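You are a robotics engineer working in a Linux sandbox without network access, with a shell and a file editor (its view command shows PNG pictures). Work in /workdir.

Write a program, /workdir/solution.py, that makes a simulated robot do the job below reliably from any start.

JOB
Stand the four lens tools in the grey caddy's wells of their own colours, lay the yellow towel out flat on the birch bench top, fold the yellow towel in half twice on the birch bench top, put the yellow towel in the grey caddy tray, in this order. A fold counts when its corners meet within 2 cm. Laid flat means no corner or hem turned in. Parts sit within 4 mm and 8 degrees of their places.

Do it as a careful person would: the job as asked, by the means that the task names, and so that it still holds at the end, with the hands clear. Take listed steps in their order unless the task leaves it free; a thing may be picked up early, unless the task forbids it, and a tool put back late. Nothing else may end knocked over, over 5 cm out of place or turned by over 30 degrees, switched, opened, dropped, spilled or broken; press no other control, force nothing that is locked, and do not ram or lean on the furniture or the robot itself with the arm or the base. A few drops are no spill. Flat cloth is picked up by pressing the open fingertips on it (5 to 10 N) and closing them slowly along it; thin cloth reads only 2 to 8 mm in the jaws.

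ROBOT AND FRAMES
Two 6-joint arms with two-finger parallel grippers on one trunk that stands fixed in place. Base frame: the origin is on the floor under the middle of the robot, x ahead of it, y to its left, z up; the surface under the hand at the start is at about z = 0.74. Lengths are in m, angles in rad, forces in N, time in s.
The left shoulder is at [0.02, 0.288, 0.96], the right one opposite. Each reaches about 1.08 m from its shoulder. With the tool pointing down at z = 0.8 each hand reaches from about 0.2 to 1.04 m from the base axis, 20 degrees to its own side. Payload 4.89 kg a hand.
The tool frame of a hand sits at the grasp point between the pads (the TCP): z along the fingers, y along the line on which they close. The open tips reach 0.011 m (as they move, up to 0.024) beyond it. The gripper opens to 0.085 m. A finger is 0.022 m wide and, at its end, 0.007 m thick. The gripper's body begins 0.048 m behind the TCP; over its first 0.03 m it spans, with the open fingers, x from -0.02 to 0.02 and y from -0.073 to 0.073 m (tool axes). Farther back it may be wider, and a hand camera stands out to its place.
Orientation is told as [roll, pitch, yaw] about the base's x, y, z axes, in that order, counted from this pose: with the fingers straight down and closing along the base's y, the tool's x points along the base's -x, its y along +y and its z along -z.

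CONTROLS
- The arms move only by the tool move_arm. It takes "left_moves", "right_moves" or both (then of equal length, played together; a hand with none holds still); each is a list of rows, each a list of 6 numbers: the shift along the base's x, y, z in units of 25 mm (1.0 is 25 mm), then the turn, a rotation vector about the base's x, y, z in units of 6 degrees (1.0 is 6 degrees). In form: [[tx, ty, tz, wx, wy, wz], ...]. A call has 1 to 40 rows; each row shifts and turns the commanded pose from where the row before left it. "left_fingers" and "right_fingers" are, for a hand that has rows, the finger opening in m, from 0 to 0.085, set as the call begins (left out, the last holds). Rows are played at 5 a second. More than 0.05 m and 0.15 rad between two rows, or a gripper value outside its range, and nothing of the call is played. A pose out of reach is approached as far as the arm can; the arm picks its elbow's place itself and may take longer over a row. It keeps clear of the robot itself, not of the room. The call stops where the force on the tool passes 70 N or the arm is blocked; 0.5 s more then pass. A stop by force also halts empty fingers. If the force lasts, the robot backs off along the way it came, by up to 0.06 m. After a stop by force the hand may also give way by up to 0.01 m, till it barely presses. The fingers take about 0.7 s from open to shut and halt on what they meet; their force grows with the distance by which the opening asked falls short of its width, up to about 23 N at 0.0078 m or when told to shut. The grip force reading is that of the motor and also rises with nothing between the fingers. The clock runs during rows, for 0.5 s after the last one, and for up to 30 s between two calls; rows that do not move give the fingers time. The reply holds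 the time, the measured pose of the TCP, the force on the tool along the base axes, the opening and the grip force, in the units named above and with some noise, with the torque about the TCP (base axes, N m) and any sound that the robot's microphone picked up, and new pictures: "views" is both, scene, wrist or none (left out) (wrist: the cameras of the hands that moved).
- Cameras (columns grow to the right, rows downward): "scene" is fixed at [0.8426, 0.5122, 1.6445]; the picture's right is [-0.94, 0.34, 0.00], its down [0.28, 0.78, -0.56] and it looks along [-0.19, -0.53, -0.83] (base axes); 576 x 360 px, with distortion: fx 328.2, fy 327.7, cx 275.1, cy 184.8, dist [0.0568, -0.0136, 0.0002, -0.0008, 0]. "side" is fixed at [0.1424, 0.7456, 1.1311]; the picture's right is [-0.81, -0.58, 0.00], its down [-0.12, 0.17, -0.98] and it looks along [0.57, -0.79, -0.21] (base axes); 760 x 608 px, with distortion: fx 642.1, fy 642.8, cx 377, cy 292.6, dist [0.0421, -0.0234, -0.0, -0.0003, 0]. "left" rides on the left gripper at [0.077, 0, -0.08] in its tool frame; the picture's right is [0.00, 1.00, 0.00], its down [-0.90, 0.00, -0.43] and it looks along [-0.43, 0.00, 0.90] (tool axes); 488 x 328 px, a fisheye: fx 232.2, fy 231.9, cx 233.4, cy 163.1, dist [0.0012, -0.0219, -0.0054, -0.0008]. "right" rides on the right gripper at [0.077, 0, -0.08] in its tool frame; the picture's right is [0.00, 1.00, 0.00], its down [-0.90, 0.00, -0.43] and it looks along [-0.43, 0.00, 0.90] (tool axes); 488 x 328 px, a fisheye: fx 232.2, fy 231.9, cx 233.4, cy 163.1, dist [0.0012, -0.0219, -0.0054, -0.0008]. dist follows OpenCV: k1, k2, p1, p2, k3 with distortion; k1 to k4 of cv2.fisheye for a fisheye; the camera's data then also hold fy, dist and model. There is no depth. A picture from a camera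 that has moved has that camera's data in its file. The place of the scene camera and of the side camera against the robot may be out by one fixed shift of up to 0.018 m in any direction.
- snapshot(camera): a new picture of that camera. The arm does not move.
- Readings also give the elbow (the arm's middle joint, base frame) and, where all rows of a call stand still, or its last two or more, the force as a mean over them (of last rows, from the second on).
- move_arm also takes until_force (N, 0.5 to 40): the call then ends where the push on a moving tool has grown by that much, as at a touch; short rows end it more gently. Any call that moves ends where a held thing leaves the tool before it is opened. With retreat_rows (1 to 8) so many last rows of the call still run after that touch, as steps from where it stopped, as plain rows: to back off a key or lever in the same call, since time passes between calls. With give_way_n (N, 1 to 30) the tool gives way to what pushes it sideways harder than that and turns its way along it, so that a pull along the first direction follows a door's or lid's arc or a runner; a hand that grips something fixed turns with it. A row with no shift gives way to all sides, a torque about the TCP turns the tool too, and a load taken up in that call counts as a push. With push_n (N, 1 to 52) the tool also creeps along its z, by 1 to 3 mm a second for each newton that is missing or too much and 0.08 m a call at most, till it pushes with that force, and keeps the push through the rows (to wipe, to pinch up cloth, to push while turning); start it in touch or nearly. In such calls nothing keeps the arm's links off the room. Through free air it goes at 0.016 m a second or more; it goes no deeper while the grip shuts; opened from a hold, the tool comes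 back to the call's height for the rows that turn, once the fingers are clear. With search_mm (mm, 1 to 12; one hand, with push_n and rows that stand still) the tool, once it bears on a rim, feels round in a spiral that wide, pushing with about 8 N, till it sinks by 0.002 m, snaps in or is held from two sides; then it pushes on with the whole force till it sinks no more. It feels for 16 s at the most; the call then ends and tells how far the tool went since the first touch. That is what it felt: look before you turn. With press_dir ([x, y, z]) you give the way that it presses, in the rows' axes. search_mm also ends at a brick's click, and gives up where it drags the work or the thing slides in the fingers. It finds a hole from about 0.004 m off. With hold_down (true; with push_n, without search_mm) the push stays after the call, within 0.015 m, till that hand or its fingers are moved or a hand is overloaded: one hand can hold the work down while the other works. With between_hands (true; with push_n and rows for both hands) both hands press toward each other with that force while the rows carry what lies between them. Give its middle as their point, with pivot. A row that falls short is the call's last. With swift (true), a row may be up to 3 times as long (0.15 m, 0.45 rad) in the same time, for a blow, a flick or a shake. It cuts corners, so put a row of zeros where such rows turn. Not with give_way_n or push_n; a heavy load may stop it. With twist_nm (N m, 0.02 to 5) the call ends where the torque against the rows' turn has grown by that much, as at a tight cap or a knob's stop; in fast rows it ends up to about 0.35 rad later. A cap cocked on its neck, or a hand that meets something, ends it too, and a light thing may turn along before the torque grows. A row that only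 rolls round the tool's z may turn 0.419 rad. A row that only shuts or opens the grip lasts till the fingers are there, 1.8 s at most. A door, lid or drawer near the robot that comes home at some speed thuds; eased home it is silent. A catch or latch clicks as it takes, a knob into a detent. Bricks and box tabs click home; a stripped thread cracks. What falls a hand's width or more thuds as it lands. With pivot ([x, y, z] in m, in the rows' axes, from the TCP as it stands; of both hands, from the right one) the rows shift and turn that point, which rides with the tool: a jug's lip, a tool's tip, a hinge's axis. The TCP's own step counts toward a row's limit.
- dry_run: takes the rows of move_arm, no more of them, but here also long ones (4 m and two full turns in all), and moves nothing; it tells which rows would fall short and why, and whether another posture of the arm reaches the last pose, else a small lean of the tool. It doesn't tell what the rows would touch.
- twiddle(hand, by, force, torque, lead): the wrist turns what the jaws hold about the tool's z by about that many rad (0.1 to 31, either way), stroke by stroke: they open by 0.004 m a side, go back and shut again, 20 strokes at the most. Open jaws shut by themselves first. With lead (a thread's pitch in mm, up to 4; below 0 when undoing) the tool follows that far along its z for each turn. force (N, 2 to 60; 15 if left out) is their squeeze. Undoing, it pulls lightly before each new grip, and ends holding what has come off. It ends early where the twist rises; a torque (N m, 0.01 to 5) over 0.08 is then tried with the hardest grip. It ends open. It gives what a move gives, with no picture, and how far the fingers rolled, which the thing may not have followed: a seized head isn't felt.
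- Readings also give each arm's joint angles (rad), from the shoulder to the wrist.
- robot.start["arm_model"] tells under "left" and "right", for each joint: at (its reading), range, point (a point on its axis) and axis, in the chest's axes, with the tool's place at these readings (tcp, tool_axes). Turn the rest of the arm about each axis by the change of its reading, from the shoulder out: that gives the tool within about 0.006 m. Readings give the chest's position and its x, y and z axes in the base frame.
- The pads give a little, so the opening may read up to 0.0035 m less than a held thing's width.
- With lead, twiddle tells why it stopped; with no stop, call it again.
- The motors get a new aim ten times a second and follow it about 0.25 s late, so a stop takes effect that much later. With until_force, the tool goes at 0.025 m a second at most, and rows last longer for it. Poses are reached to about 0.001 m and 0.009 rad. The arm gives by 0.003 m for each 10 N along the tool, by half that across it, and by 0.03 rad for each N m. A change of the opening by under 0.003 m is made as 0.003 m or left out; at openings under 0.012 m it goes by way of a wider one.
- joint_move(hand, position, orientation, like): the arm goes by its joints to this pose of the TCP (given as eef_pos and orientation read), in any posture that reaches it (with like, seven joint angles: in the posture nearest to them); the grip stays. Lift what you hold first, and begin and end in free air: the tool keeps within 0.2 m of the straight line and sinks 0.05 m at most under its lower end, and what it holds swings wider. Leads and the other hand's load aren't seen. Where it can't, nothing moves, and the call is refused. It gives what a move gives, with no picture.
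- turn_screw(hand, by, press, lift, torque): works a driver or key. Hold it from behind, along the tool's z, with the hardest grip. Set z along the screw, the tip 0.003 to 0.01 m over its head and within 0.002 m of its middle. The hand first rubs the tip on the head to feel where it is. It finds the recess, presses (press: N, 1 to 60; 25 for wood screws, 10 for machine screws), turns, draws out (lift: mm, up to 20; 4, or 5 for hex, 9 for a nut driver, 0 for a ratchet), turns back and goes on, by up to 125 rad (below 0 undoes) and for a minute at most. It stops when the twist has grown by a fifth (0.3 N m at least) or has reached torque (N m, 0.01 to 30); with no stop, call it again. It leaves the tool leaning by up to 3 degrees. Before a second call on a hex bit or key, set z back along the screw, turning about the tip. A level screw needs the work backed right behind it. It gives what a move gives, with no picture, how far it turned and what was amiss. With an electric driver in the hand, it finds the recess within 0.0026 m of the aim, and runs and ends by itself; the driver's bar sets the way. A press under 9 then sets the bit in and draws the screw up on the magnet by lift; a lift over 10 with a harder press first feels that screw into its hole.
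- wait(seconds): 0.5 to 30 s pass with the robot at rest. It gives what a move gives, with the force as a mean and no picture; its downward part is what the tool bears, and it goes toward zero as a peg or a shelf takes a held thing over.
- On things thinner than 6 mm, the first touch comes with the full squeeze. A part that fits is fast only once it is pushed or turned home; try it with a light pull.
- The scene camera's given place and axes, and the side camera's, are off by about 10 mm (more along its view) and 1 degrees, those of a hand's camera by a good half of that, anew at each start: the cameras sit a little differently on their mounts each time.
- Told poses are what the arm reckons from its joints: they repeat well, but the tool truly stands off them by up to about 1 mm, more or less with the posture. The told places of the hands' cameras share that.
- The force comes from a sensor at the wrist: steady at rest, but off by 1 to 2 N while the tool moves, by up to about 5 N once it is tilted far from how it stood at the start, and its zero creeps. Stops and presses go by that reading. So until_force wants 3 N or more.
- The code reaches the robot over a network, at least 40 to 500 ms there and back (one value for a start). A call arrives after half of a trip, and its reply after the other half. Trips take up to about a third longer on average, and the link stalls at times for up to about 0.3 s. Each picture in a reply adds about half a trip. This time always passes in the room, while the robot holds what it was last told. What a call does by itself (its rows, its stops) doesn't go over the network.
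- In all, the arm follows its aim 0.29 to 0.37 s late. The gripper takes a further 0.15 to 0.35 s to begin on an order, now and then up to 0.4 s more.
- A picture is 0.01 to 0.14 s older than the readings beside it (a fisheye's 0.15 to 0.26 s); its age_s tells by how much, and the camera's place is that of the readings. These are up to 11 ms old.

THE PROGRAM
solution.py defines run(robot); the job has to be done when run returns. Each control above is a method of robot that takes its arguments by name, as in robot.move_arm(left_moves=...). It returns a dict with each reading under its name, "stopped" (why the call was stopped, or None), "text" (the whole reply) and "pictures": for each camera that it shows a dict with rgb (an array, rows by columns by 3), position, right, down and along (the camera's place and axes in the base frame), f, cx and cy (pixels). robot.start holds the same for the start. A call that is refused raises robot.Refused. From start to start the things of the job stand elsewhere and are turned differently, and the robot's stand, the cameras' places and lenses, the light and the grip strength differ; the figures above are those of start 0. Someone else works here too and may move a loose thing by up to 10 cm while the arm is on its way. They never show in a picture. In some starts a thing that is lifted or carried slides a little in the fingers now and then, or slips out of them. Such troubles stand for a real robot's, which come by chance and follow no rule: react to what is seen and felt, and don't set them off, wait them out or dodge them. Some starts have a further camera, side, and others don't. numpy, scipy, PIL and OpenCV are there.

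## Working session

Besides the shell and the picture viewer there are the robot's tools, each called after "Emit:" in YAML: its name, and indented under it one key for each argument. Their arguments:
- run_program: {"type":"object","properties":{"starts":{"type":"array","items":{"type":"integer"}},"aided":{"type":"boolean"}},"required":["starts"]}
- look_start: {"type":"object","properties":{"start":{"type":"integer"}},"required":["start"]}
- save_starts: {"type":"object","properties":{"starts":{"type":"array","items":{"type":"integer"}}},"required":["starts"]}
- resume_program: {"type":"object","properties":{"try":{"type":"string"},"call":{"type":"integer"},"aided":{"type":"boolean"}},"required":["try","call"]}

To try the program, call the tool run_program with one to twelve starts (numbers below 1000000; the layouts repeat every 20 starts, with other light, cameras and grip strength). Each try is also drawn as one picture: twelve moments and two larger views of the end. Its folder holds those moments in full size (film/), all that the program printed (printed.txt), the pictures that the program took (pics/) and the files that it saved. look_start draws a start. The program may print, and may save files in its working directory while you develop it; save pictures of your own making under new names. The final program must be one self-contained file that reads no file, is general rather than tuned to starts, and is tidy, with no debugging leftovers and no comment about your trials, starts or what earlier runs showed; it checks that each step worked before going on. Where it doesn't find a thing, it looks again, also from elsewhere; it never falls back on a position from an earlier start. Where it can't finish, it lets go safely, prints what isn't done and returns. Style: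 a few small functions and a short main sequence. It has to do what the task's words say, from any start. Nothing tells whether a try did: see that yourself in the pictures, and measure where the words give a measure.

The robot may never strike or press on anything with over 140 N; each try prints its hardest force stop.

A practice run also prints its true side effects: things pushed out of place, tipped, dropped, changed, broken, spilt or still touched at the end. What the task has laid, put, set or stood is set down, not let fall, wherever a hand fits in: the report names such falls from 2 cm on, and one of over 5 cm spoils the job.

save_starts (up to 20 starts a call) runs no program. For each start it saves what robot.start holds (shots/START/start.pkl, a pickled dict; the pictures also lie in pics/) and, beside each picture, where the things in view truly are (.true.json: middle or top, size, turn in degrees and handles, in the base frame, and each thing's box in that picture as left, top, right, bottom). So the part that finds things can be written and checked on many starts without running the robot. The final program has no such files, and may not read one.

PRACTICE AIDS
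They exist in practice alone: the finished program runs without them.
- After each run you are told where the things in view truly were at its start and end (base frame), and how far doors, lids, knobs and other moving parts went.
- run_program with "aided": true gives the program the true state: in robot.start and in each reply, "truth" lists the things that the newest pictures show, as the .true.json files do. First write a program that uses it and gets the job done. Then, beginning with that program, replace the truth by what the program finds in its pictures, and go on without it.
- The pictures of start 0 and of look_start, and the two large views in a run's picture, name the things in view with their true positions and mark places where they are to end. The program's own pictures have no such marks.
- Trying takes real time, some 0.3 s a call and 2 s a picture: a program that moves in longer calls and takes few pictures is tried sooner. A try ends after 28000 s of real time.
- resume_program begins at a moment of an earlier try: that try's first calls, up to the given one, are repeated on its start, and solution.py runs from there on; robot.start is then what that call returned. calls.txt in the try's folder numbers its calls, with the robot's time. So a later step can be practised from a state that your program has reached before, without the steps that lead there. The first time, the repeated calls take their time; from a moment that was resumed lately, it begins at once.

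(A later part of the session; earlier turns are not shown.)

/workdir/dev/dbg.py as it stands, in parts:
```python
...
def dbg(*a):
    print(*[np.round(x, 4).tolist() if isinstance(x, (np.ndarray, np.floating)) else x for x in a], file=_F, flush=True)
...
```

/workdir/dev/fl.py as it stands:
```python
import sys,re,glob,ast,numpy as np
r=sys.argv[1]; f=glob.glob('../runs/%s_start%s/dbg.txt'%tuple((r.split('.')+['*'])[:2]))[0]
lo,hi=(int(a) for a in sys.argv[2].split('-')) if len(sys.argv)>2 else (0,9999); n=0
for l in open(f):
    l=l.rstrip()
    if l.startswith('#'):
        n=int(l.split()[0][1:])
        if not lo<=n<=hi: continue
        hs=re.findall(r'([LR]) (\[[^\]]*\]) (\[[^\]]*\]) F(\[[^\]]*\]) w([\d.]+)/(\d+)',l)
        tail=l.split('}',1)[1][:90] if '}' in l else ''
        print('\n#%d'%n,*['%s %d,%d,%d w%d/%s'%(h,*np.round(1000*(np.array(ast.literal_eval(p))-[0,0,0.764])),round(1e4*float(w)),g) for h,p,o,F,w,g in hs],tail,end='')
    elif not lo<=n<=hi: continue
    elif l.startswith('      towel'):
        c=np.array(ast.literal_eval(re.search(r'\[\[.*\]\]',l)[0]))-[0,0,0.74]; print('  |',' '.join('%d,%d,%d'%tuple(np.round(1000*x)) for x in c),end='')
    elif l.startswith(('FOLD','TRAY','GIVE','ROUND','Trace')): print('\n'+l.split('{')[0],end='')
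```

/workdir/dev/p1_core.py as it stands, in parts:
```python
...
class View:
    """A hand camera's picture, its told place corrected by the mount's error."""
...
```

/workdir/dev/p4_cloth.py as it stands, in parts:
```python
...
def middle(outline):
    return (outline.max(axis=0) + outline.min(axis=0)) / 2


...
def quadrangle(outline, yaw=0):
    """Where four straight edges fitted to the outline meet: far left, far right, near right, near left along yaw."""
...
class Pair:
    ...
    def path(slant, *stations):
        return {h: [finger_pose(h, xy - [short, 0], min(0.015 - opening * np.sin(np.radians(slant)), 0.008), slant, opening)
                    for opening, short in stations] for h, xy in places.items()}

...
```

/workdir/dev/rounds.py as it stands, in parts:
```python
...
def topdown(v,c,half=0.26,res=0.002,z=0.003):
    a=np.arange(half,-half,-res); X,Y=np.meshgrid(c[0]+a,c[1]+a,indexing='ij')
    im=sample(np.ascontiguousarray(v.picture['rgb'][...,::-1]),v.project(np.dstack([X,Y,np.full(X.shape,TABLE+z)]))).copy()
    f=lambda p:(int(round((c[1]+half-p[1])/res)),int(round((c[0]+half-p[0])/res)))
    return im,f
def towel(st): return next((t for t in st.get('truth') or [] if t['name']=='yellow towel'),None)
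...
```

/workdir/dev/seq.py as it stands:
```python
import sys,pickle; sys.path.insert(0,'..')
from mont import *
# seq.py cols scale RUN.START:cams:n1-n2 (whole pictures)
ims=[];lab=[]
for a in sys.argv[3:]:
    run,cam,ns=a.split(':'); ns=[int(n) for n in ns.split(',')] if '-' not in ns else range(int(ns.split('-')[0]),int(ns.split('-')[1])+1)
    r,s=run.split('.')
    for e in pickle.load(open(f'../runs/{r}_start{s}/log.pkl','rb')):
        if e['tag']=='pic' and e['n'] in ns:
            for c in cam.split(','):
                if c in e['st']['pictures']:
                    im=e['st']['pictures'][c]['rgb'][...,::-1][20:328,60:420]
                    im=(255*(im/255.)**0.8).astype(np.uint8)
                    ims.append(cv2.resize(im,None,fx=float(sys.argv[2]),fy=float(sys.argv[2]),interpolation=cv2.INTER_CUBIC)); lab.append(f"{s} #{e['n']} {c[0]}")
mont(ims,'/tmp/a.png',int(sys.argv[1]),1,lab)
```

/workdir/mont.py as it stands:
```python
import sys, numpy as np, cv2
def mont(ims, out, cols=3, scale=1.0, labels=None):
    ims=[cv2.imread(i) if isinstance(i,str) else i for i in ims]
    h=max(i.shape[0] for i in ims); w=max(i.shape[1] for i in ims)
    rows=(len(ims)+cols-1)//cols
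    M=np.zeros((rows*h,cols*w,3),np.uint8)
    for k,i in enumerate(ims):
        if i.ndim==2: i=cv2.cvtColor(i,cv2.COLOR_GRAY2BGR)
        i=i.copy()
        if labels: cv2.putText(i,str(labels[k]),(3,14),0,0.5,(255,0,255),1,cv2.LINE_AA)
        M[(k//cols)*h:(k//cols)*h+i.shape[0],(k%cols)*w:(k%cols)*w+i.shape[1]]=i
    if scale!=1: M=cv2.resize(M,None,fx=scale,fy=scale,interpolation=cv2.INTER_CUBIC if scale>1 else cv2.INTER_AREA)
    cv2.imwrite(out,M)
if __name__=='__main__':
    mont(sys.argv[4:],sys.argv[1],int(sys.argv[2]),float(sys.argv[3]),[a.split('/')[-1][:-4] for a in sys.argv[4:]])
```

View /tmp/a.png

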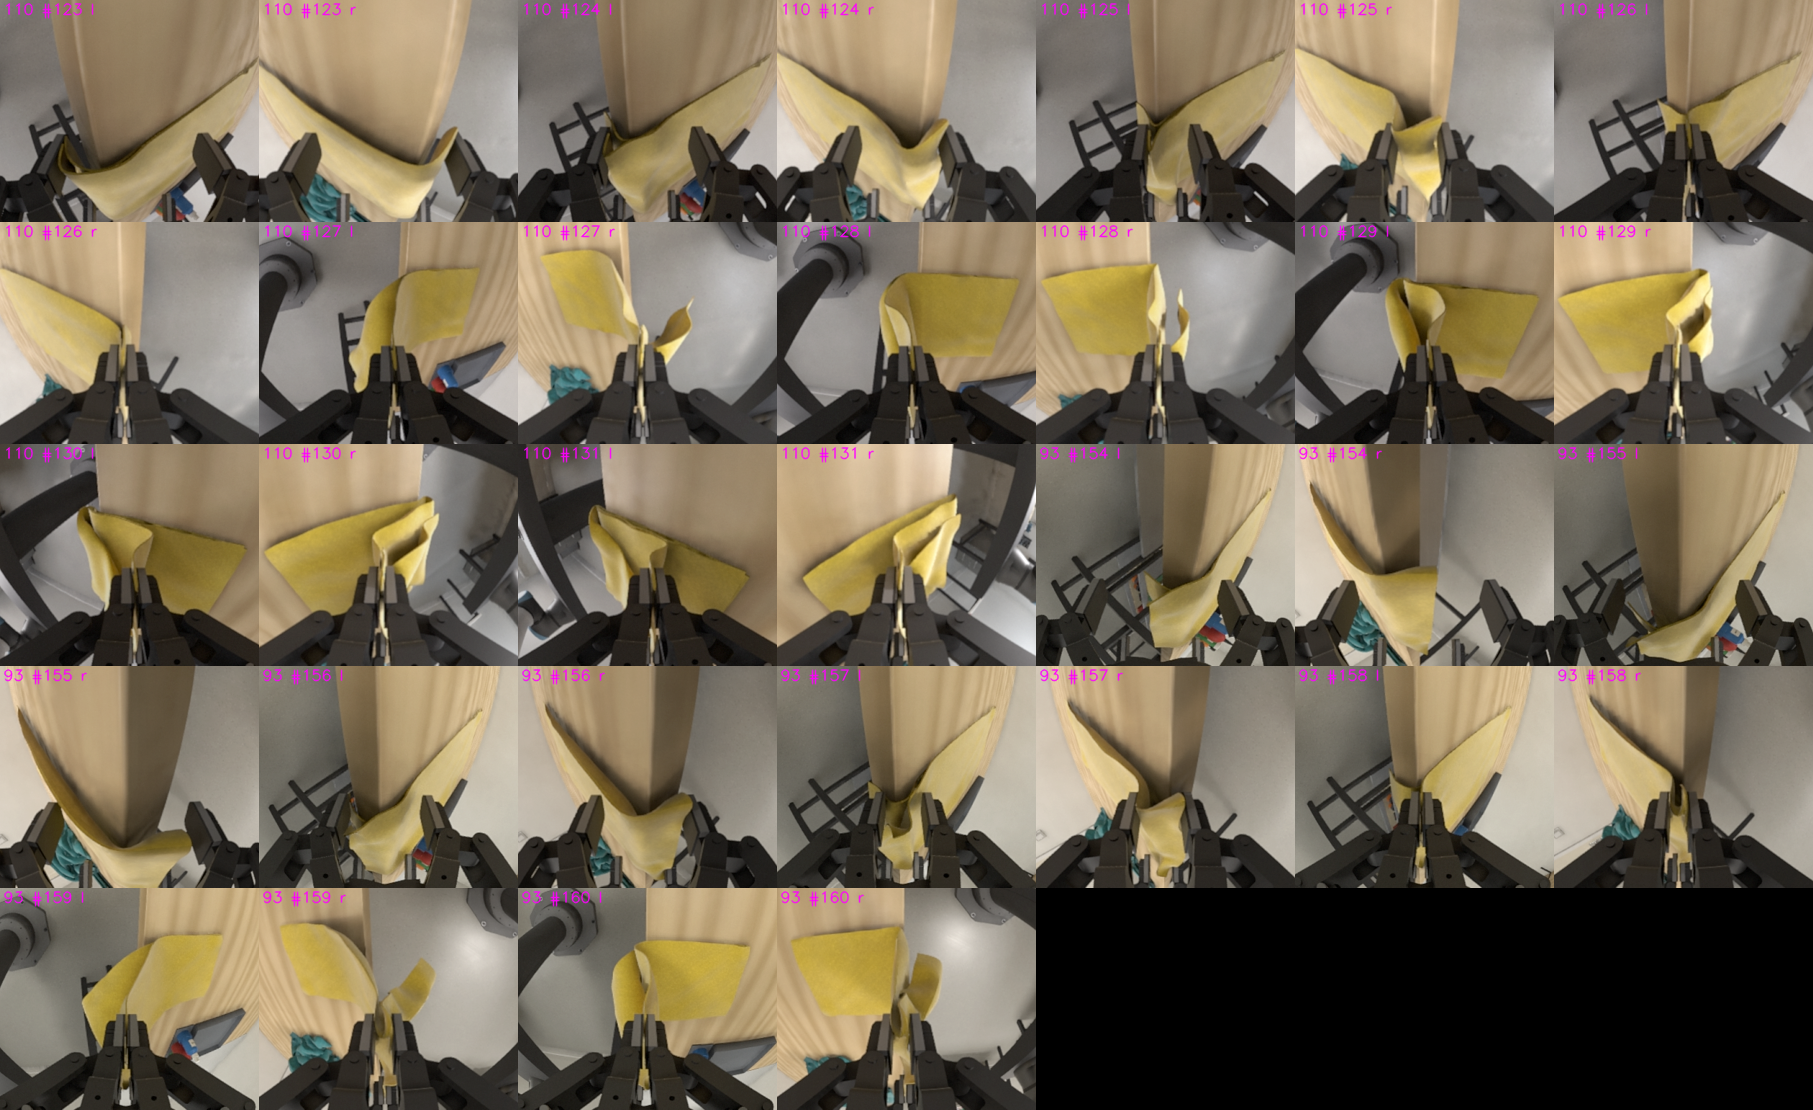

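```bash
cd /workdir/dev; sed -n '/^def finger_pose/,/^def push_to_edge/p' old/v13/p4_cloth.py; python3 fl.py 042.74 137-151 | cut -c1-200; python3 fl.py 042.72 130-136| cut -c1-200;  python3 fl.py 046.92 144-160| cut -c1-200; python3 seq.py 8 0.66 042.74:left,right:139-142 046.92:left,right:148-151,158 046.107:left:175-179,184-186 2>&1 | tail -1
```

```text
def finger_pose(hand, xy, height, slant, opening=0.0, yaw=0):
    """The pose with the fingers one over the other, pointed along yaw by slant, and the lower one's tip over xy."""
    for slant in range(slant, max(slant, 20) + 1, 5):
        rotation = turn([0, 0, 1], yaw) @ turn([0, 1, 0], -slant) @ splayed(-90 * SIDE[hand], 16)
        position = above(xy, height) - rotation @ [0, -SIDE[hand] * opening / 2, 0.024 - 1.8 * opening ** 2]
        if in_reach(hand, position, rotation, 0.785):
            break
    return position, rotation


def take_at_edge(rig, places, slant):
    """Bring the lower fingers up under cloth that stands out over the bench's edge, and close on its faces."""
    def path(opening, *stations):
        return {h: [finger_pose(h, xy - [short, 0], height, slant, opening) for short, height in stations] for h, xy in places.items()}

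    rig.move(path(0.075, (slant / 1000, 0.1), (slant / 1000, -0.036)), fingers=0.075, views="wrist")
    rig.move(path(0.075, (0, -0.036)), step=0.01, until_force=5, views="both")
    for opening, height in ((0.05, -0.017), (0.024, -0.003), (0.0, 0.006)):
        rig.move(path(opening, (0, height)), fingers=opening, rest=2 if opening else 4, views="wrist")
    return all(map(rig.holding, places))


def fold_again(rig, bench, outline):
    """Take the doubled towel's near corners by their faces, draw it toward the edge and lay them on its far ones."""
    corners, inset = quadrangle(outline), {h: np.array([0, SIDE[h] * P("inset2")]) for h in BOTH}
    grips = {h: np.array([bench.front - 0.003, corners[i, 1]]) - inset[h] for h, i in zip(BOTH, (3, 2))}
    free = corners[:2, 0].mean() - grips["left"][0] - TOWEL / 2 - P("slack")
    if not take_at_edge(rig, grips, 43):
        return let_go(rig, BOTH)
    rig.move({h: [finger_pose(h, xy - [0.025, 0], 0.05, 28), finger_pose(h, xy - [P("pull"), 0], 0.13, 15)] for h, xy in grips.items()},
             step=0.015, rest=2, views="wrist")
    edge, slid = outline[np.linalg.norm(outline - corners[0], axis=1) < 0.08], np.array([-0.125, 0])
    for span in (0.036, 0.008):
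        shift = edge_shift(rig.view("left"), edge + slid, span)
        slid += 0 if shift is None else shift
    hinges = {h: far + slid - inset[h] - [TOWEL / 2 + P("slack"), 0] for h, far in zip(BOTH, corners)}
    dbg("REPORT far", corners[:2] + slid, slid, free, grips)  #D
    for ahead, height, slant in ((0, 0.93, 0), (0.35, 0.72, -10), (0.65, 0.45, -25), (0.85, 0.26, -40), (P("ahead"), 0.16, -45)):
        poses = {h: finger_pose(h, hinges[h] + [ahead * free, 0], height * free, slant) for h in BOTH}
        carry(rig, poses, step=0.015, views="wrist")
    rig.grip(BOTH, P("release2"), views="wrist")
    rig.move({h: [(p - 0.04 * r[:, 2], r)] for h, (p, r) in poses.items()}, step=0.012, views="wrist")
    return see_fold(rig, corners[:2].mean(axis=0) + slid - [0.08, 0], 2)


def push_to_edge(rig, bench, outline):

#137 L 729,2,285 w848/0 R 539,-379,255 w848/0 
FOLD1 [0.1595, 0.2959, 0.1608, 0.3101] [0.0046, 0.0026, 0.0033, 0.0098] ('TRUE', [6, 21], 0.751) [0] 
#138 L 532,67,-24 w748/0 R 533,-57,-25 w748/0 
#139 L 576,67,-25 w748/0 R 576,-57,-24 w748/0   | 848,82,3 535,83,-11 553,79,-29 843,80,1
#140 L 562,69,-10 w500/0 R 562,-58,-11 w500/0   | 848,82,3 539,79,4 552,78,-10 843,80,1
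#141 L 551,70,-3 w239/0 R 551,-59,-2 w239/0   | 847,82,3 540,79,18 548,79,9 842,80,1
#142 L 541,70,-1 w48/20 R 541,-59,-1 w112/31   | 831,89,4 536,78,26 545,78,18 828,86,1
#143 L 496,70,129 w28/32 R 496,-59,128 w43/8   | 700,89,4 492,74,168 497,78,147 698,86,1
#144 L 546,73,123 w28/32 R 547,-56,122 w43/8   | 701,89,4 546,77,163 545,81,141 698,86,1
#145 L 595,72,95 w28/31 R 598,-56,95 w43/8   | 701,89,4 597,77,134 594,81,113 698,86,1
#146 L 641,72,57 w28/32 R 643,-56,56 w43/7   | 701,89,4 647,77,95 638,80,76 698,86,1
#147 L 673,72,28 w28/32 R 676,-56,28 w41/8   | 701,89,4 683,77,64 670,80,49 698,86,1
#148 L 689,73,13 w28/32 R 692,-56,14 w41/7   | 701,89,5 699,78,48 685,81,34 698,86,1
#149 L 689,72,13 w300/0 R 692,-56,14 w300/0   | 701,89,3 707,73,39 681,72,48 698,86,1
#150 L 716,84,40 w300/0 R 717,-68,40 w300/0   | 701,89,3 720,79,4 715,81,17 698,86,1
#151 L 682,8,282 w853/0 R 477,-372,256 w848/0   | 701,89,3 720,79,4 715,82,17 698,86,1
FOLD2 [0.1614, 0.1586, 0.1632, 0.1611] [0.0076, 0.0013, 0.0026, 0.0038] ('TRUE', [5, 14, 21, 21, 23, 24], 0.762) [0] 

#130 L 745,115,281 w853/0 R 539,-266,256 w853/0 
FOLD1 [0.16, 0.2934, 0.1598, 0.3051] [0.0022, 0.0009, 0.0061, 0.0077] ('TRUE', [10, 20], 0.751) [0] 
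#131 L 532,179,-23 w753/0 R 534,56,-24 w753/0 
#132 L 576,179,-25 w753/0 R 575,56,-25 w753/0   | 844,196,11 843,194,1 552,190,-29 537,194,-13
#133 L 562,181,-10 w505/0 R 563,55,-10 w505/0   | 844,196,11 843,194,1 553,189,-12 536,192,8
#134 L 551,182,-3 w245/0 R 551,54,-2 w245/0   | 844,196,11 843,194,1 555,189,0 537,192,21
#135 L 542,183,0 w31/27 R 542,54,-2 w37/7   | 830,187,12 832,185,1 553,186,11 531,185,35
#136 L 496,182,128 w31/27 R 495,54,129 w37/6   | 703,194,12 705,191,1 500,186,136 491,185,166

#144 L 745,100,281 w853/0 R 540,-279,256 w853/0 
FOLD1 [0.1591, 0.2858, 0.1589, 0.2977] [0.003, 0.0008, 0.0017, 0.0079] ('TRUE', [12, 14], 0.751) [0] 
#145 L 566,165,87 w853/0 R 566,45,87 w853/0 
#147 L 539,164,-35 w853/0 R 539,44,-34 w853/0 
#148 L 575,166,-35 w853/0 R 575,45,-35 w853/0 
#149 L 560,167,-19 w551/0 R 559,42,-19 w551/0   | 555,175,-24 543,182,-15 847,180,11 840,178,1
#150 L 548,169,-6 w284/0 R 548,42,-6 w267/0   | 559,173,-12 544,182,5 847,180,11 840,178,1
#151 L 538,168,-1 w41/4 R 537,41,-1 w43/21   | 557,172,5 535,175,25 842,175,11 836,175,1
#152 L 494,169,128 w35/4 R 495,41,129 w35/21   | 500,172,127 493,174,155 723,181,11 717,180,1
#153 L 564,168,120 w35/3 R 562,39,121 w35/21   | 564,171,119 564,173,147 723,181,11 717,180,1
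#154 L 614,168,93 w35/3 R 612,40,92 w35/21   | 608,171,92 614,174,120 724,181,11 717,180,1
#155 L 659,168,56 w35/4 R 656,39,55 w35/20   | 648,171,57 660,173,82 724,181,11 718,180,1
#156 L 691,168,27 w35/4 R 688,40,27 w32/21   | 674,171,33 692,173,53 724,181,11 718,180,1
#157 L 706,168,13 w35/4 R 700,39,16 w32/21   | 688,171,20 707,174,39 724,181,11 718,180,1
#158 L 706,168,13 w297/0 R 700,39,16 w305/0   | 693,169,33 713,177,27 724,181,10 718,180,1
#159 L 733,179,40 w297/0 R 722,28,47 w305/0   | 704,174,24 718,181,9 724,183,7 718,180,1
#160 L 698,103,282 w848/0 R 492,-277,256 w848/0 
FOLD2 [0.1589, 0.1581, 0.1594, 0.1599] [0.0011, 0.0029, 0.0024, 0.0033] ('TRUE', [7, 8, 9, 22, 28, 28], 0.764) [0] 
ValueError: invalid literal for int() with base 10: '151,158'
```

```bash
cd /workdir/dev; python3 - <<'E'
import pickle,glob,re
L=pickle.load(open('../runs/046_start110/log.pkl','rb'))
for e in L:
    if e['tag']=='pic':
        t=[t for t in e['st'].get('truth',[]) if 'bench' in t['name']]
        if t: print(t); break
for r in sorted(glob.glob('../runs/046*')):
    s=open(r+'/dbg.txt').read(); m=re.search(r"'left': array\(\[\s*([\d.]+)",s)
    L=pickle.load(open(r+'/log.pkl','rb')); b=next(t for e in L if e['tag']=='pic' for t in e['st'].get('truth',[]) if 'bench' in t['name'])
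    bx=(b.get('top') or b.get('centre'))[0]
    f=[e for e in L if e['tag']=='fold' and e['stage']==1]
    if m: print(r[-8:],bx,'seen-bx %.4f'%(float(m[1])+0.003-bx), re.findall(r"until_force': 5\}[^\n]{0,30}",s)[-3:])
E
python3 seq.py 6 0.9 046.92:left:147-152 046.92:left:157-160 046.107:left:175-179 046.107:left:184-186
```

```text
[{'name': 'birch bench top', 'top': [0.802, 0.35, 0.74], 'size': [1.34, 0.665], 'yaw': -90.0}]
start102 0.802 seen-bx -0.3405 ["until_force': 5}", "until_force': 5}"]
start107 0.902 seen-bx -0.3433 ["until_force': 5}", "until_force': 5}"]
start110 0.802 seen-bx -0.3451 ["until_force': 5}", "until_force': 5}"]
_start90 0.803 seen-bx -0.3454 ["until_force': 5}", "until_force': 5}"]
_start92 0.902 seen-bx -0.3434 ["until_force': 5}", "until_force': 5}"]
_start93 0.853 seen-bx -0.3447 ["until_force': 5}", "until_force': 5}"]
_start95 0.852 seen-bx -0.3453 ["until_force': 5}", "until_force': 5}"]
_start96 0.852 seen-bx -0.3379 ["until_force': 5}", "until_force': 5}"]
_start97 0.902 seen-bx -0.3437 ["until_force': 5}", "until_force': 5}"]
_start98 0.753 seen-bx -0.3438 ["until_force': 5}", "until_force': 5}"]
```

View /tmp/a.png

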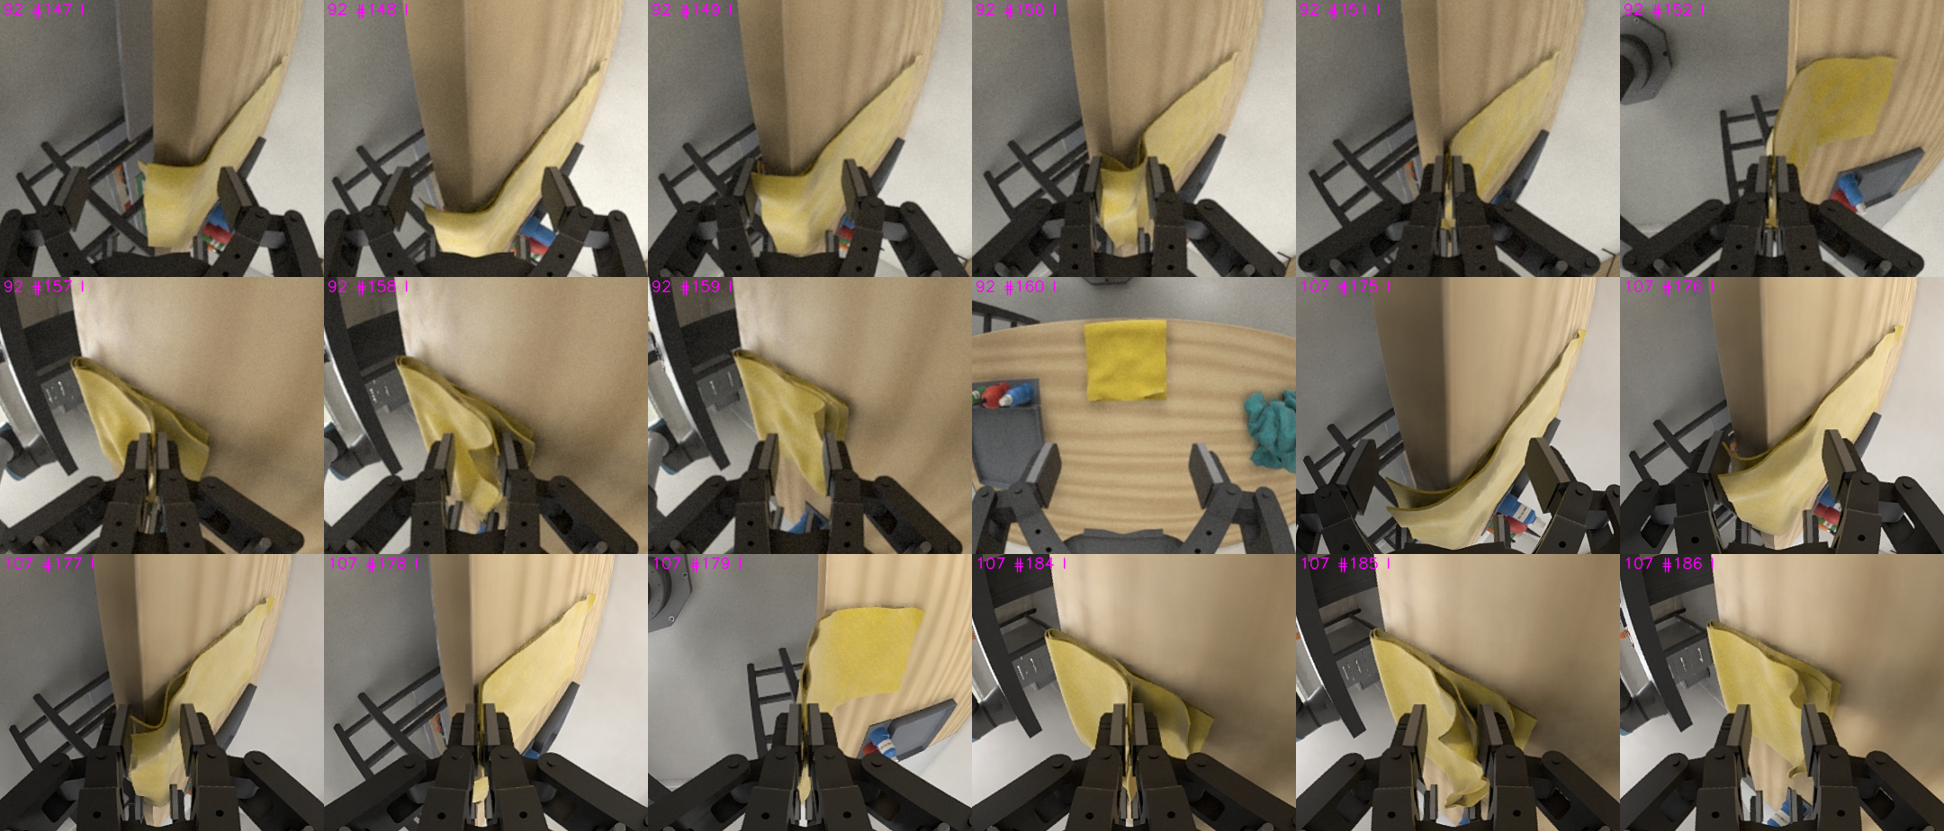

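```bash
cd /workdir/dev; cat > packs.py <<'E'
import sys,pickle,glob; sys.path.insert(0,'..')
exec(open('rounds.py').read().split("def panels")[0])
def packs(runs,stages):
  for r in runs.split(','):
    for run in sorted(glob.glob('../runs/%s_start*'%r),key=lambda r:int(r.split('start')[-1])):
        try: L=pickle.load(open(run+'/log.pkl','rb'))
        except Exception: continue
        last=None; m=[e for e in L if e['tag']=='mounts'][0]
        for e in L:
            if e['tag']=='pic': last=e
            if e['tag']=='fold' and e['stage'] in stages and e['outline'] is not None:
                h='right' if e['stage']==3 else 'left'
                t=towel(last['st']); c=np.array(t['own_corners']) if t else None
                g=max(round(1000*np.linalg.norm(a-b)) for a,b in itertools.combinations(c,2)) if t else -1
                yield run.split('start')[-1],e,View(last['st']['pictures'][h],m['mounts'][h]),c,g
if __name__=='__main__':
    ims=[];lab=[]
    for s,e,v,c,g in packs(sys.argv[1],[int(a) for a in sys.argv[2]]):
        im,f=topdown(v,middle(e['outline']),0.1,0.0007,0.008)
        if c is not None:
            for p in c: cv2.circle(im,f(p),2,(0,0,255),1)
        ims.append(im); lab.append('%s F%d gap %d'%(s,e['stage'],g))
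    mont(ims,'/tmp/a.png',int(sys.argv[3]),float(sys.argv[4]),lab)
E
python3 packs.py 046,042 23 7 0.95
```

```text
(no output)
```

View /tmp/a.png

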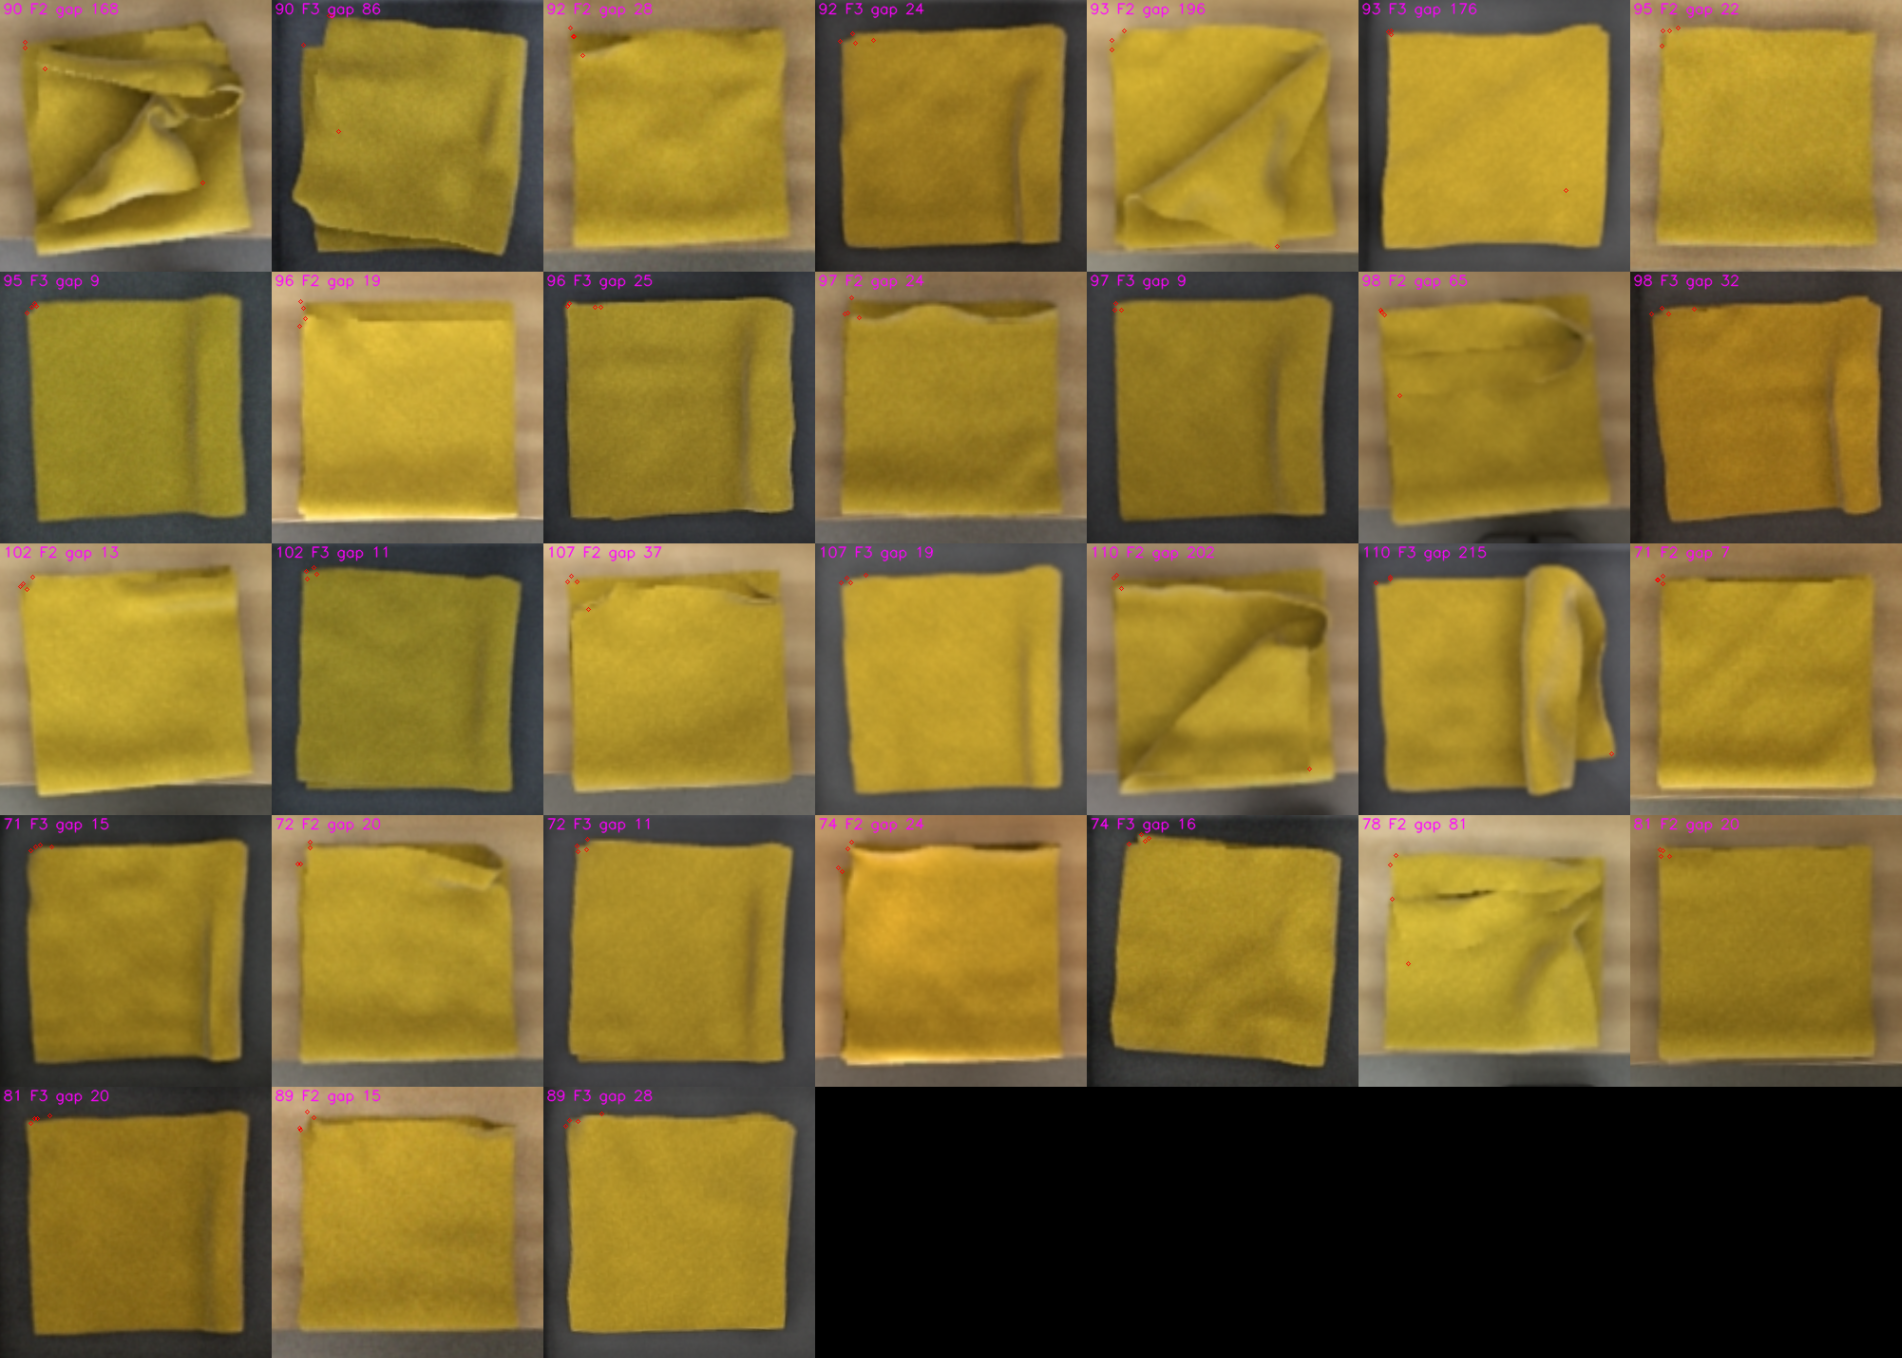

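```bash
cd /workdir/dev; cat > f2.py <<'E'
import sys,pickle,glob,re,ast,numpy as np
exec(open('rounds.py').read().split("def panels")[0])
for r in sys.argv[1].split(','):
  for run in sorted(glob.glob('../runs/%s_start*'%r),key=lambda r:int(r.split('start')[-1])):
    try: L=pickle.load(open(run+'/log.pkl','rb'))
    except Exception: continue
    txt=open(run+'/dbg.txt').read(); reps=re.findall(r"REPORT far (\[\[.*?\]\]) (\[.*?\]) ([\d.]+) \{'left': array\(\[\s*([\d.]+)",txt)
    b=next(t for e in L if e['tag']=='pic' for t in e['st'].get('truth',[]) if 'bench' in t['name']); front=b['top'][0]-0.3425
    last=None; k=0; s=''; pics=[]
    for e in L:
        if e['tag']=='pic' and towel(e['st']): last=e; pics.append(e)
        if e['tag']=='fold' and e['stage']==1:
            c=np.array(towel(last['st'])['own_corners']); o=np.argsort(c[:,0]); near=o[:2][np.argsort(c[o[:2],2])]
            far=[next(j for j in o[2:] if abs(j-i) in (1,3)) for i in near]; idx=list(near)+far   # outer top, inner top, bottom, inner bottom
            s='%s oh1=%s true oh %d,%d seen %d droop %d,%d'%(run.split('start')[-1],e['params'].get('overhang1'),*np.round(1000*(0.312-(c[far,0]-front))),1000*(0.312-quadrangle(e['outline'])[:2,0].mean()+float(reps[k][3])+0.003) if k<len(reps) else 0,*np.round(1000*(c[near,2]-0.74))); pics=[]
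        if e['tag']=='fold' and e['stage']==2 and k<len(reps):
            c=np.array(towel(last['st'])['own_corners'])[idx]; base=c[2:].mean(0); rep=reps[k]; k+=1
            up=max(pics,key=lambda p:p['st']['right_eef_pos'][2]*(p['st']['right_gripper_width']<0.02))['st']
            print(s,'slid',np.round(1000*np.array(ast.literal_eval(rep[1]))).astype(int),'free %d'%(1000*float(rep[2])),'w %d/%d'%(1e4*up['left_gripper_width'],1e4*up['right_gripper_width']),
              ' '.join('%d,%d,%d'%tuple(np.round(1000*(p-[*base[:2],0.74]))) for p in c),'| gap',max(round(1000*np.linalg.norm(a-b)) for a,b in itertools.combinations(c,2)),{k:e['params'].get(k) for k in sys.argv[2:]} or '')
        if e['tag']=='fold' and e['stage']==3:
            c=np.array(towel(last['st'])['own_corners'])[idx]; base=c[2:].mean(0)
            print('%60s'%'tray',' '.join('%d,%d'%tuple(np.round(1000*(p-base))[[1,0]]) for p in c),'| gap',max(round(1000*np.linalg.norm(a-b)) for a,b in itertools.combinations(c,2)))
E
python3 f2.py 046,042;  python3 fl.py 046.96 133-149| cut -c1-200
```

```text
90 oh1=0.028 true oh 38,43 seen 32 droop -31,-26 slid [-126  -18] free 119 w 101/36 -101,-131,19 -17,-15,31 2,0,1 -2,0,3 | gap 168 
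                                                        tray -6,-85 20,-21 1,1 -1,0 | gap 86
92 oh1=0.028 true oh 32,25 seen 24 droop -27,-16 slid [-123   -2] free 130 w 35/35 -17,-8,24 -3,-1,9 -3,-2,1 3,2,7 | gap 28 
                                                        tray -20,-2 -6,-4 5,-3 -5,3 | gap 24
93 oh1=0.028 true oh 37,34 seen 27 droop -35,-11 slid [-121   -4] free 129 w 16/112 -148,-122,16 11,-9,1 -3,0,2 4,0,1 | gap 196 
                                                        tray -130,-116 -1,2 -1,-1 1,1 | gap 176
95 oh1=0.028 true oh 29,17 seen 18 droop -26,6 slid [-114    6] free 145 w 27/23 5,0,21 5,5,4 -6,6,3 6,-6,1 | gap 22 
                                                        tray -5,3 -4,5 -2,2 2,-2 | gap 9
96 oh1=0.028 true oh 22,16 seen 19 droop -14,4 slid [-135    1] free 123 w 27/27 -11,-2,13 -16,2,7 -3,-1,1 2,1,2 | gap 19 
                                                        tray -24,-2 -20,-2 1,-1 -1,1 | gap 25
97 oh1=0.028 true oh 30,39 seen 27 droop -27,-19 slid [-122   -6] free 128 w 32/32 -3,-9,24 12,-4,9 1,-1,2 0,1,7 | gap 24 
                                                        tray -4,-5 1,-5 0,0 0,0 | gap 9
98 oh1=0.028 true oh 33,31 seen 26 droop -32,-17 slid [-130  -17] free 121 w 19/40 -62,-13,8 -2,-2,12 0,-1,1 1,1,8 | gap 65 
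                                                        tray -28,1 -9,-2 4,-2 -4,2 | gap 32
102 oh1=0.028 true oh 23,21 seen 21 droop -17,-9 slid [-134  -16] free 122 w 23/41 -3,-4,8 6,-8,11 1,-1,1 -1,1,4 | gap 13 
                                                        tray -5,-3 2,-7 3,-1 -3,2 | gap 11
107 oh1=0.028 true oh 24,30 seen 24 droop -24,-11 slid [-135   -6] free 118 w 27/43 -22,-14,26 -2,-5,10 2,-1,1 -2,2,8 | gap 37 
                                                        tray -16,4 -5,-2 2,-2 -2,2 | gap 19
110 oh1=0.028 true oh 31,35 seen 29 droop -28,-23 slid [-133  -10] free 115 w 23/28 -142,-143,15 -9,-4,19 1,-1,1 -1,1,2 | gap 202 
                                                        tray -168,-128 -5,1 5,-2 -5,2 | gap 215
71 oh1=0.028 true oh 23,32 seen 24 droop -12,-1 slid [-118    3] free 131 w 23/28 -5,-2,6 -2,1,5 1,-2,2 -2,2,3 | gap 7 
                                                        tray -13,1 -6,2 2,-2 -2,1 | gap 15
72 oh1=0.028 true oh 30,29 seen 25 droop -29,-13 slid [-136   -4] free 129 w 31/37 12,-8,15 16,-8,7 0,-1,1 0,1,3 | gap 20 
                                                        tray -3,-6 3,-7 4,-3 -4,2 | gap 11
74 oh1=0.028 true oh 29,24 seen 22 droop -29,-11 slid [-144    4] free 132 w 28/43 15,-5,17 20,-8,4 -2,-2,1 1,2,3 | gap 24 
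                                                        tray -11,1 -8,-1 5,-3 -5,3 | gap 16
78 oh1=0.028 true oh 21,23 seen 23 droop -18,-14 slid [-144   14] free 131 w 37/44 -77,-11,8 -28,1,6 4,-2,4 -3,2,3 | gap 81 
81 oh1=0.028 true oh 25,37 seen 24 droop -17,-11 slid [-124    1] free 130 w 28/23 -3,3,20 1,2,20 2,4,1 -3,-4,15 | gap 20 
                                                        tray -12,4 -4,2 2,-1 -2,2 | gap 20
89 oh1=0.028 true oh 28,26 seen 24 droop -23,-4 slid [-136    2] free 130 w 35/38 9,-10,13 13,-6,2 0,-1,7 1,1,9 | gap 15 
                                                        tray -21,6 6,-3 -3,0 3,1 | gap 28

#133 L 699,10,282 w853/0 R 494,-370,256 w853/0 
FOLD1 [0.1609, 0.3135, 0.1579, 0.317] [0.0042, 0.0034, 0.0039, 0.0044] ('TRUE', [7, 19], 0.75) [0] 
#134 L 521,72,87 w853/0 R 521,-48,87 w853/0 
#136 L 494,72,-34 w853/0 R 494,-49,-34 w853/0 
#137 L 531,72,-35 w853/0 R 530,-48,-35 w853/0 
#138 L 514,74,-20 w561/2 R 515,-50,-19 w561/1   | 805,92,3 491,92,5 490,88,-10 799,90,1
#139 L 501,75,-7 w299/5 R 501,-51,-5 w292/3   | 805,92,3 491,92,9 486,87,11 799,90,1
#140 L 497,75,1 w27/28 R 496,-51,-1 w27/28   | 801,92,3 497,91,26 492,86,29 796,90,1
#141 L 450,75,128 w27/27 R 450,-52,128 w27/27   | 674,93,4 451,91,152 448,86,159 669,91,1
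#142 L 511,80,114 w27/28 R 512,-49,114 w24/28   | 674,93,4 512,96,137 511,91,146 669,91,1
#143 L 560,79,88 w27/28 R 558,-50,88 w24/28   | 674,93,4 560,95,111 561,90,120 669,91,1
#144 L 601,80,53 w27/28 R 602,-50,52 w24/28   | 674,93,4 602,96,75 604,91,84 669,91,1
#145 L 632,80,26 w27/28 R 631,-50,25 w24/28   | 674,93,4 631,95,48 637,90,56 669,91,1
#146 L 647,79,12 w27/28 R 647,-51,12 w24/27   | 674,93,4 646,94,35 652,89,43 670,91,1
#147 L 647,80,12 w296/0 R 647,-51,12 w296/0   | 675,93,2 654,90,24 657,87,33 669,91,1
#148 L 673,91,39 w296/0 R 674,-62,39 w296/0   | 675,93,2 657,94,7 662,90,13 670,91,1
#149 L 648,16,281 w853/0 R 441,-365,255 w853/0 
FOLD2 [0.1592, 0.1607, 0.1607, 0.1592] [0.0035, 0.004, 0.0017, 0.0032] ('TRUE', [5, 9, 14, 15, 17, 19], 0.763) [0] 
```

```bash
cd /workdir/dev; ls; wc -l p1_core.py p2_rig.py p3_tools.py p4_cloth.py e8.py; cat mk.sh; cat e8.py
```

```text
base.py
body.py
c1.py
c2.py
c3.py
c4.py
c5.py
cstat.py
curl.py
dbg.py
e1.py
e2.py
e3.py
e4.py
e5.py
e6.py
e7.py
e8.py
f2.py
fe.py
fl.py
folds.py
gaps.py
ik.py
inhand.py
last.sh
mk.sh
mock.py
old
ov.sh
p1_core.py
p2_rig.py
p3_tools.py
p4_cloth.py
packs.py
pin.py
pk.py
pstat.py
queue.txt
rounds.py
rstat.py
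seq.py
show.py
st.py
t1.py
t2.py
t3.py
wstat.py
x1.py
x2.py
x3.py
x4.py
x5.py
x6.py
x7.py
x8.py
xb.py
xc.py
xd.py
zoom.py
  183 p1_core.py
  113 p2_rig.py
  322 p3_tools.py
  559 p4_cloth.py
   40 e8.py
 1217 total
#!/bin/bash
cd /workdir/dev; cat p1_core.py p2_rig.py p3_tools.py p4_cloth.py "$@" dbg.py > ../solution.py; python3 -m pyflakes ../solution.py 2>/dev/null || python3 -m py_compile ../solution.py


ROUNDS, LIMIT = 30, 520
PARAMS = {}
CHOICES = dict(sweep=(0.2,), wipe=(0.02,), height=(0.004,), release=(0.06,), along=(0.025, 0.04), inset=(0.012,), opening=(0.056,), low=(0.27, 0.32), end=(0.15,), drag=(5,), pad=(0.02,), over=(0.07,), spread=(0.005,), level=(0.003,), frame=(15,),
               inset1=(0.018,), opening1=(0.045,), force1=(7,), drop1=(0.008,), release1=(0.025,), overhang1=(0.028,), short=(0.008,),
               inset2=(0.022,), slack=(0.004,), pull=(0.055,), ahead=(0.96,), release2=(0.03,),
               overhang=(0.042,), slant=(58,), slant2=(50,), drop3=(0.022,), release3=(0.035,))
def P(name):
    return PARAMS[name]
def shuffle_params():
    PARAMS.update({k: v[RNG.integers(len(v))] for k, v in CHOICES.items()})
def check_time(rig):
    if rig.state["t"] > LIMIT: raise GiveUp("time")
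def spread(folds):
    t = _Spy.it.truth.get("yellow towel")
    if not t: return None
    c = np.array(t["own_corners"]); d = sorted(round(1000 * np.linalg.norm(a - b)) for a, b in itertools.combinations(c, 2))
    return "TRUE", (d[:2] if folds == 1 else d), t["top_z"]
def finish(rig, bench, outline):
    outline = fold_once(rig, bench, outline)
    outline = outline if outline is None else fold_again(rig, bench, outline)
    return outline is not None and put_in_tray(rig, bench, outline) is not None
def run(robot):
    global RNG
    RNG = np.random.default_rng(int(1e4 * abs(sum(robot.start["left_eef_pos"]) + 7 * sum(robot.start["right_eef_pos"]))) + SEED)
    shuffle_params()
    rig, rng = Rig(robot), np.random.default_rng(0)
    try:
        bench = survey(rig)
        stow_tools(rig, bench)
        keep("mounts", mounts=rig.mounts, caddy=bench.caddy)
        while True:
            check_time(rig)
            if finish(rig, bench, spread_towel(rig, bench, rng)):
                break
        inspect_caddy(rig, bench)
    except GiveUp as e:
        dbg("GIVEUP", e)
SEED = 2
```

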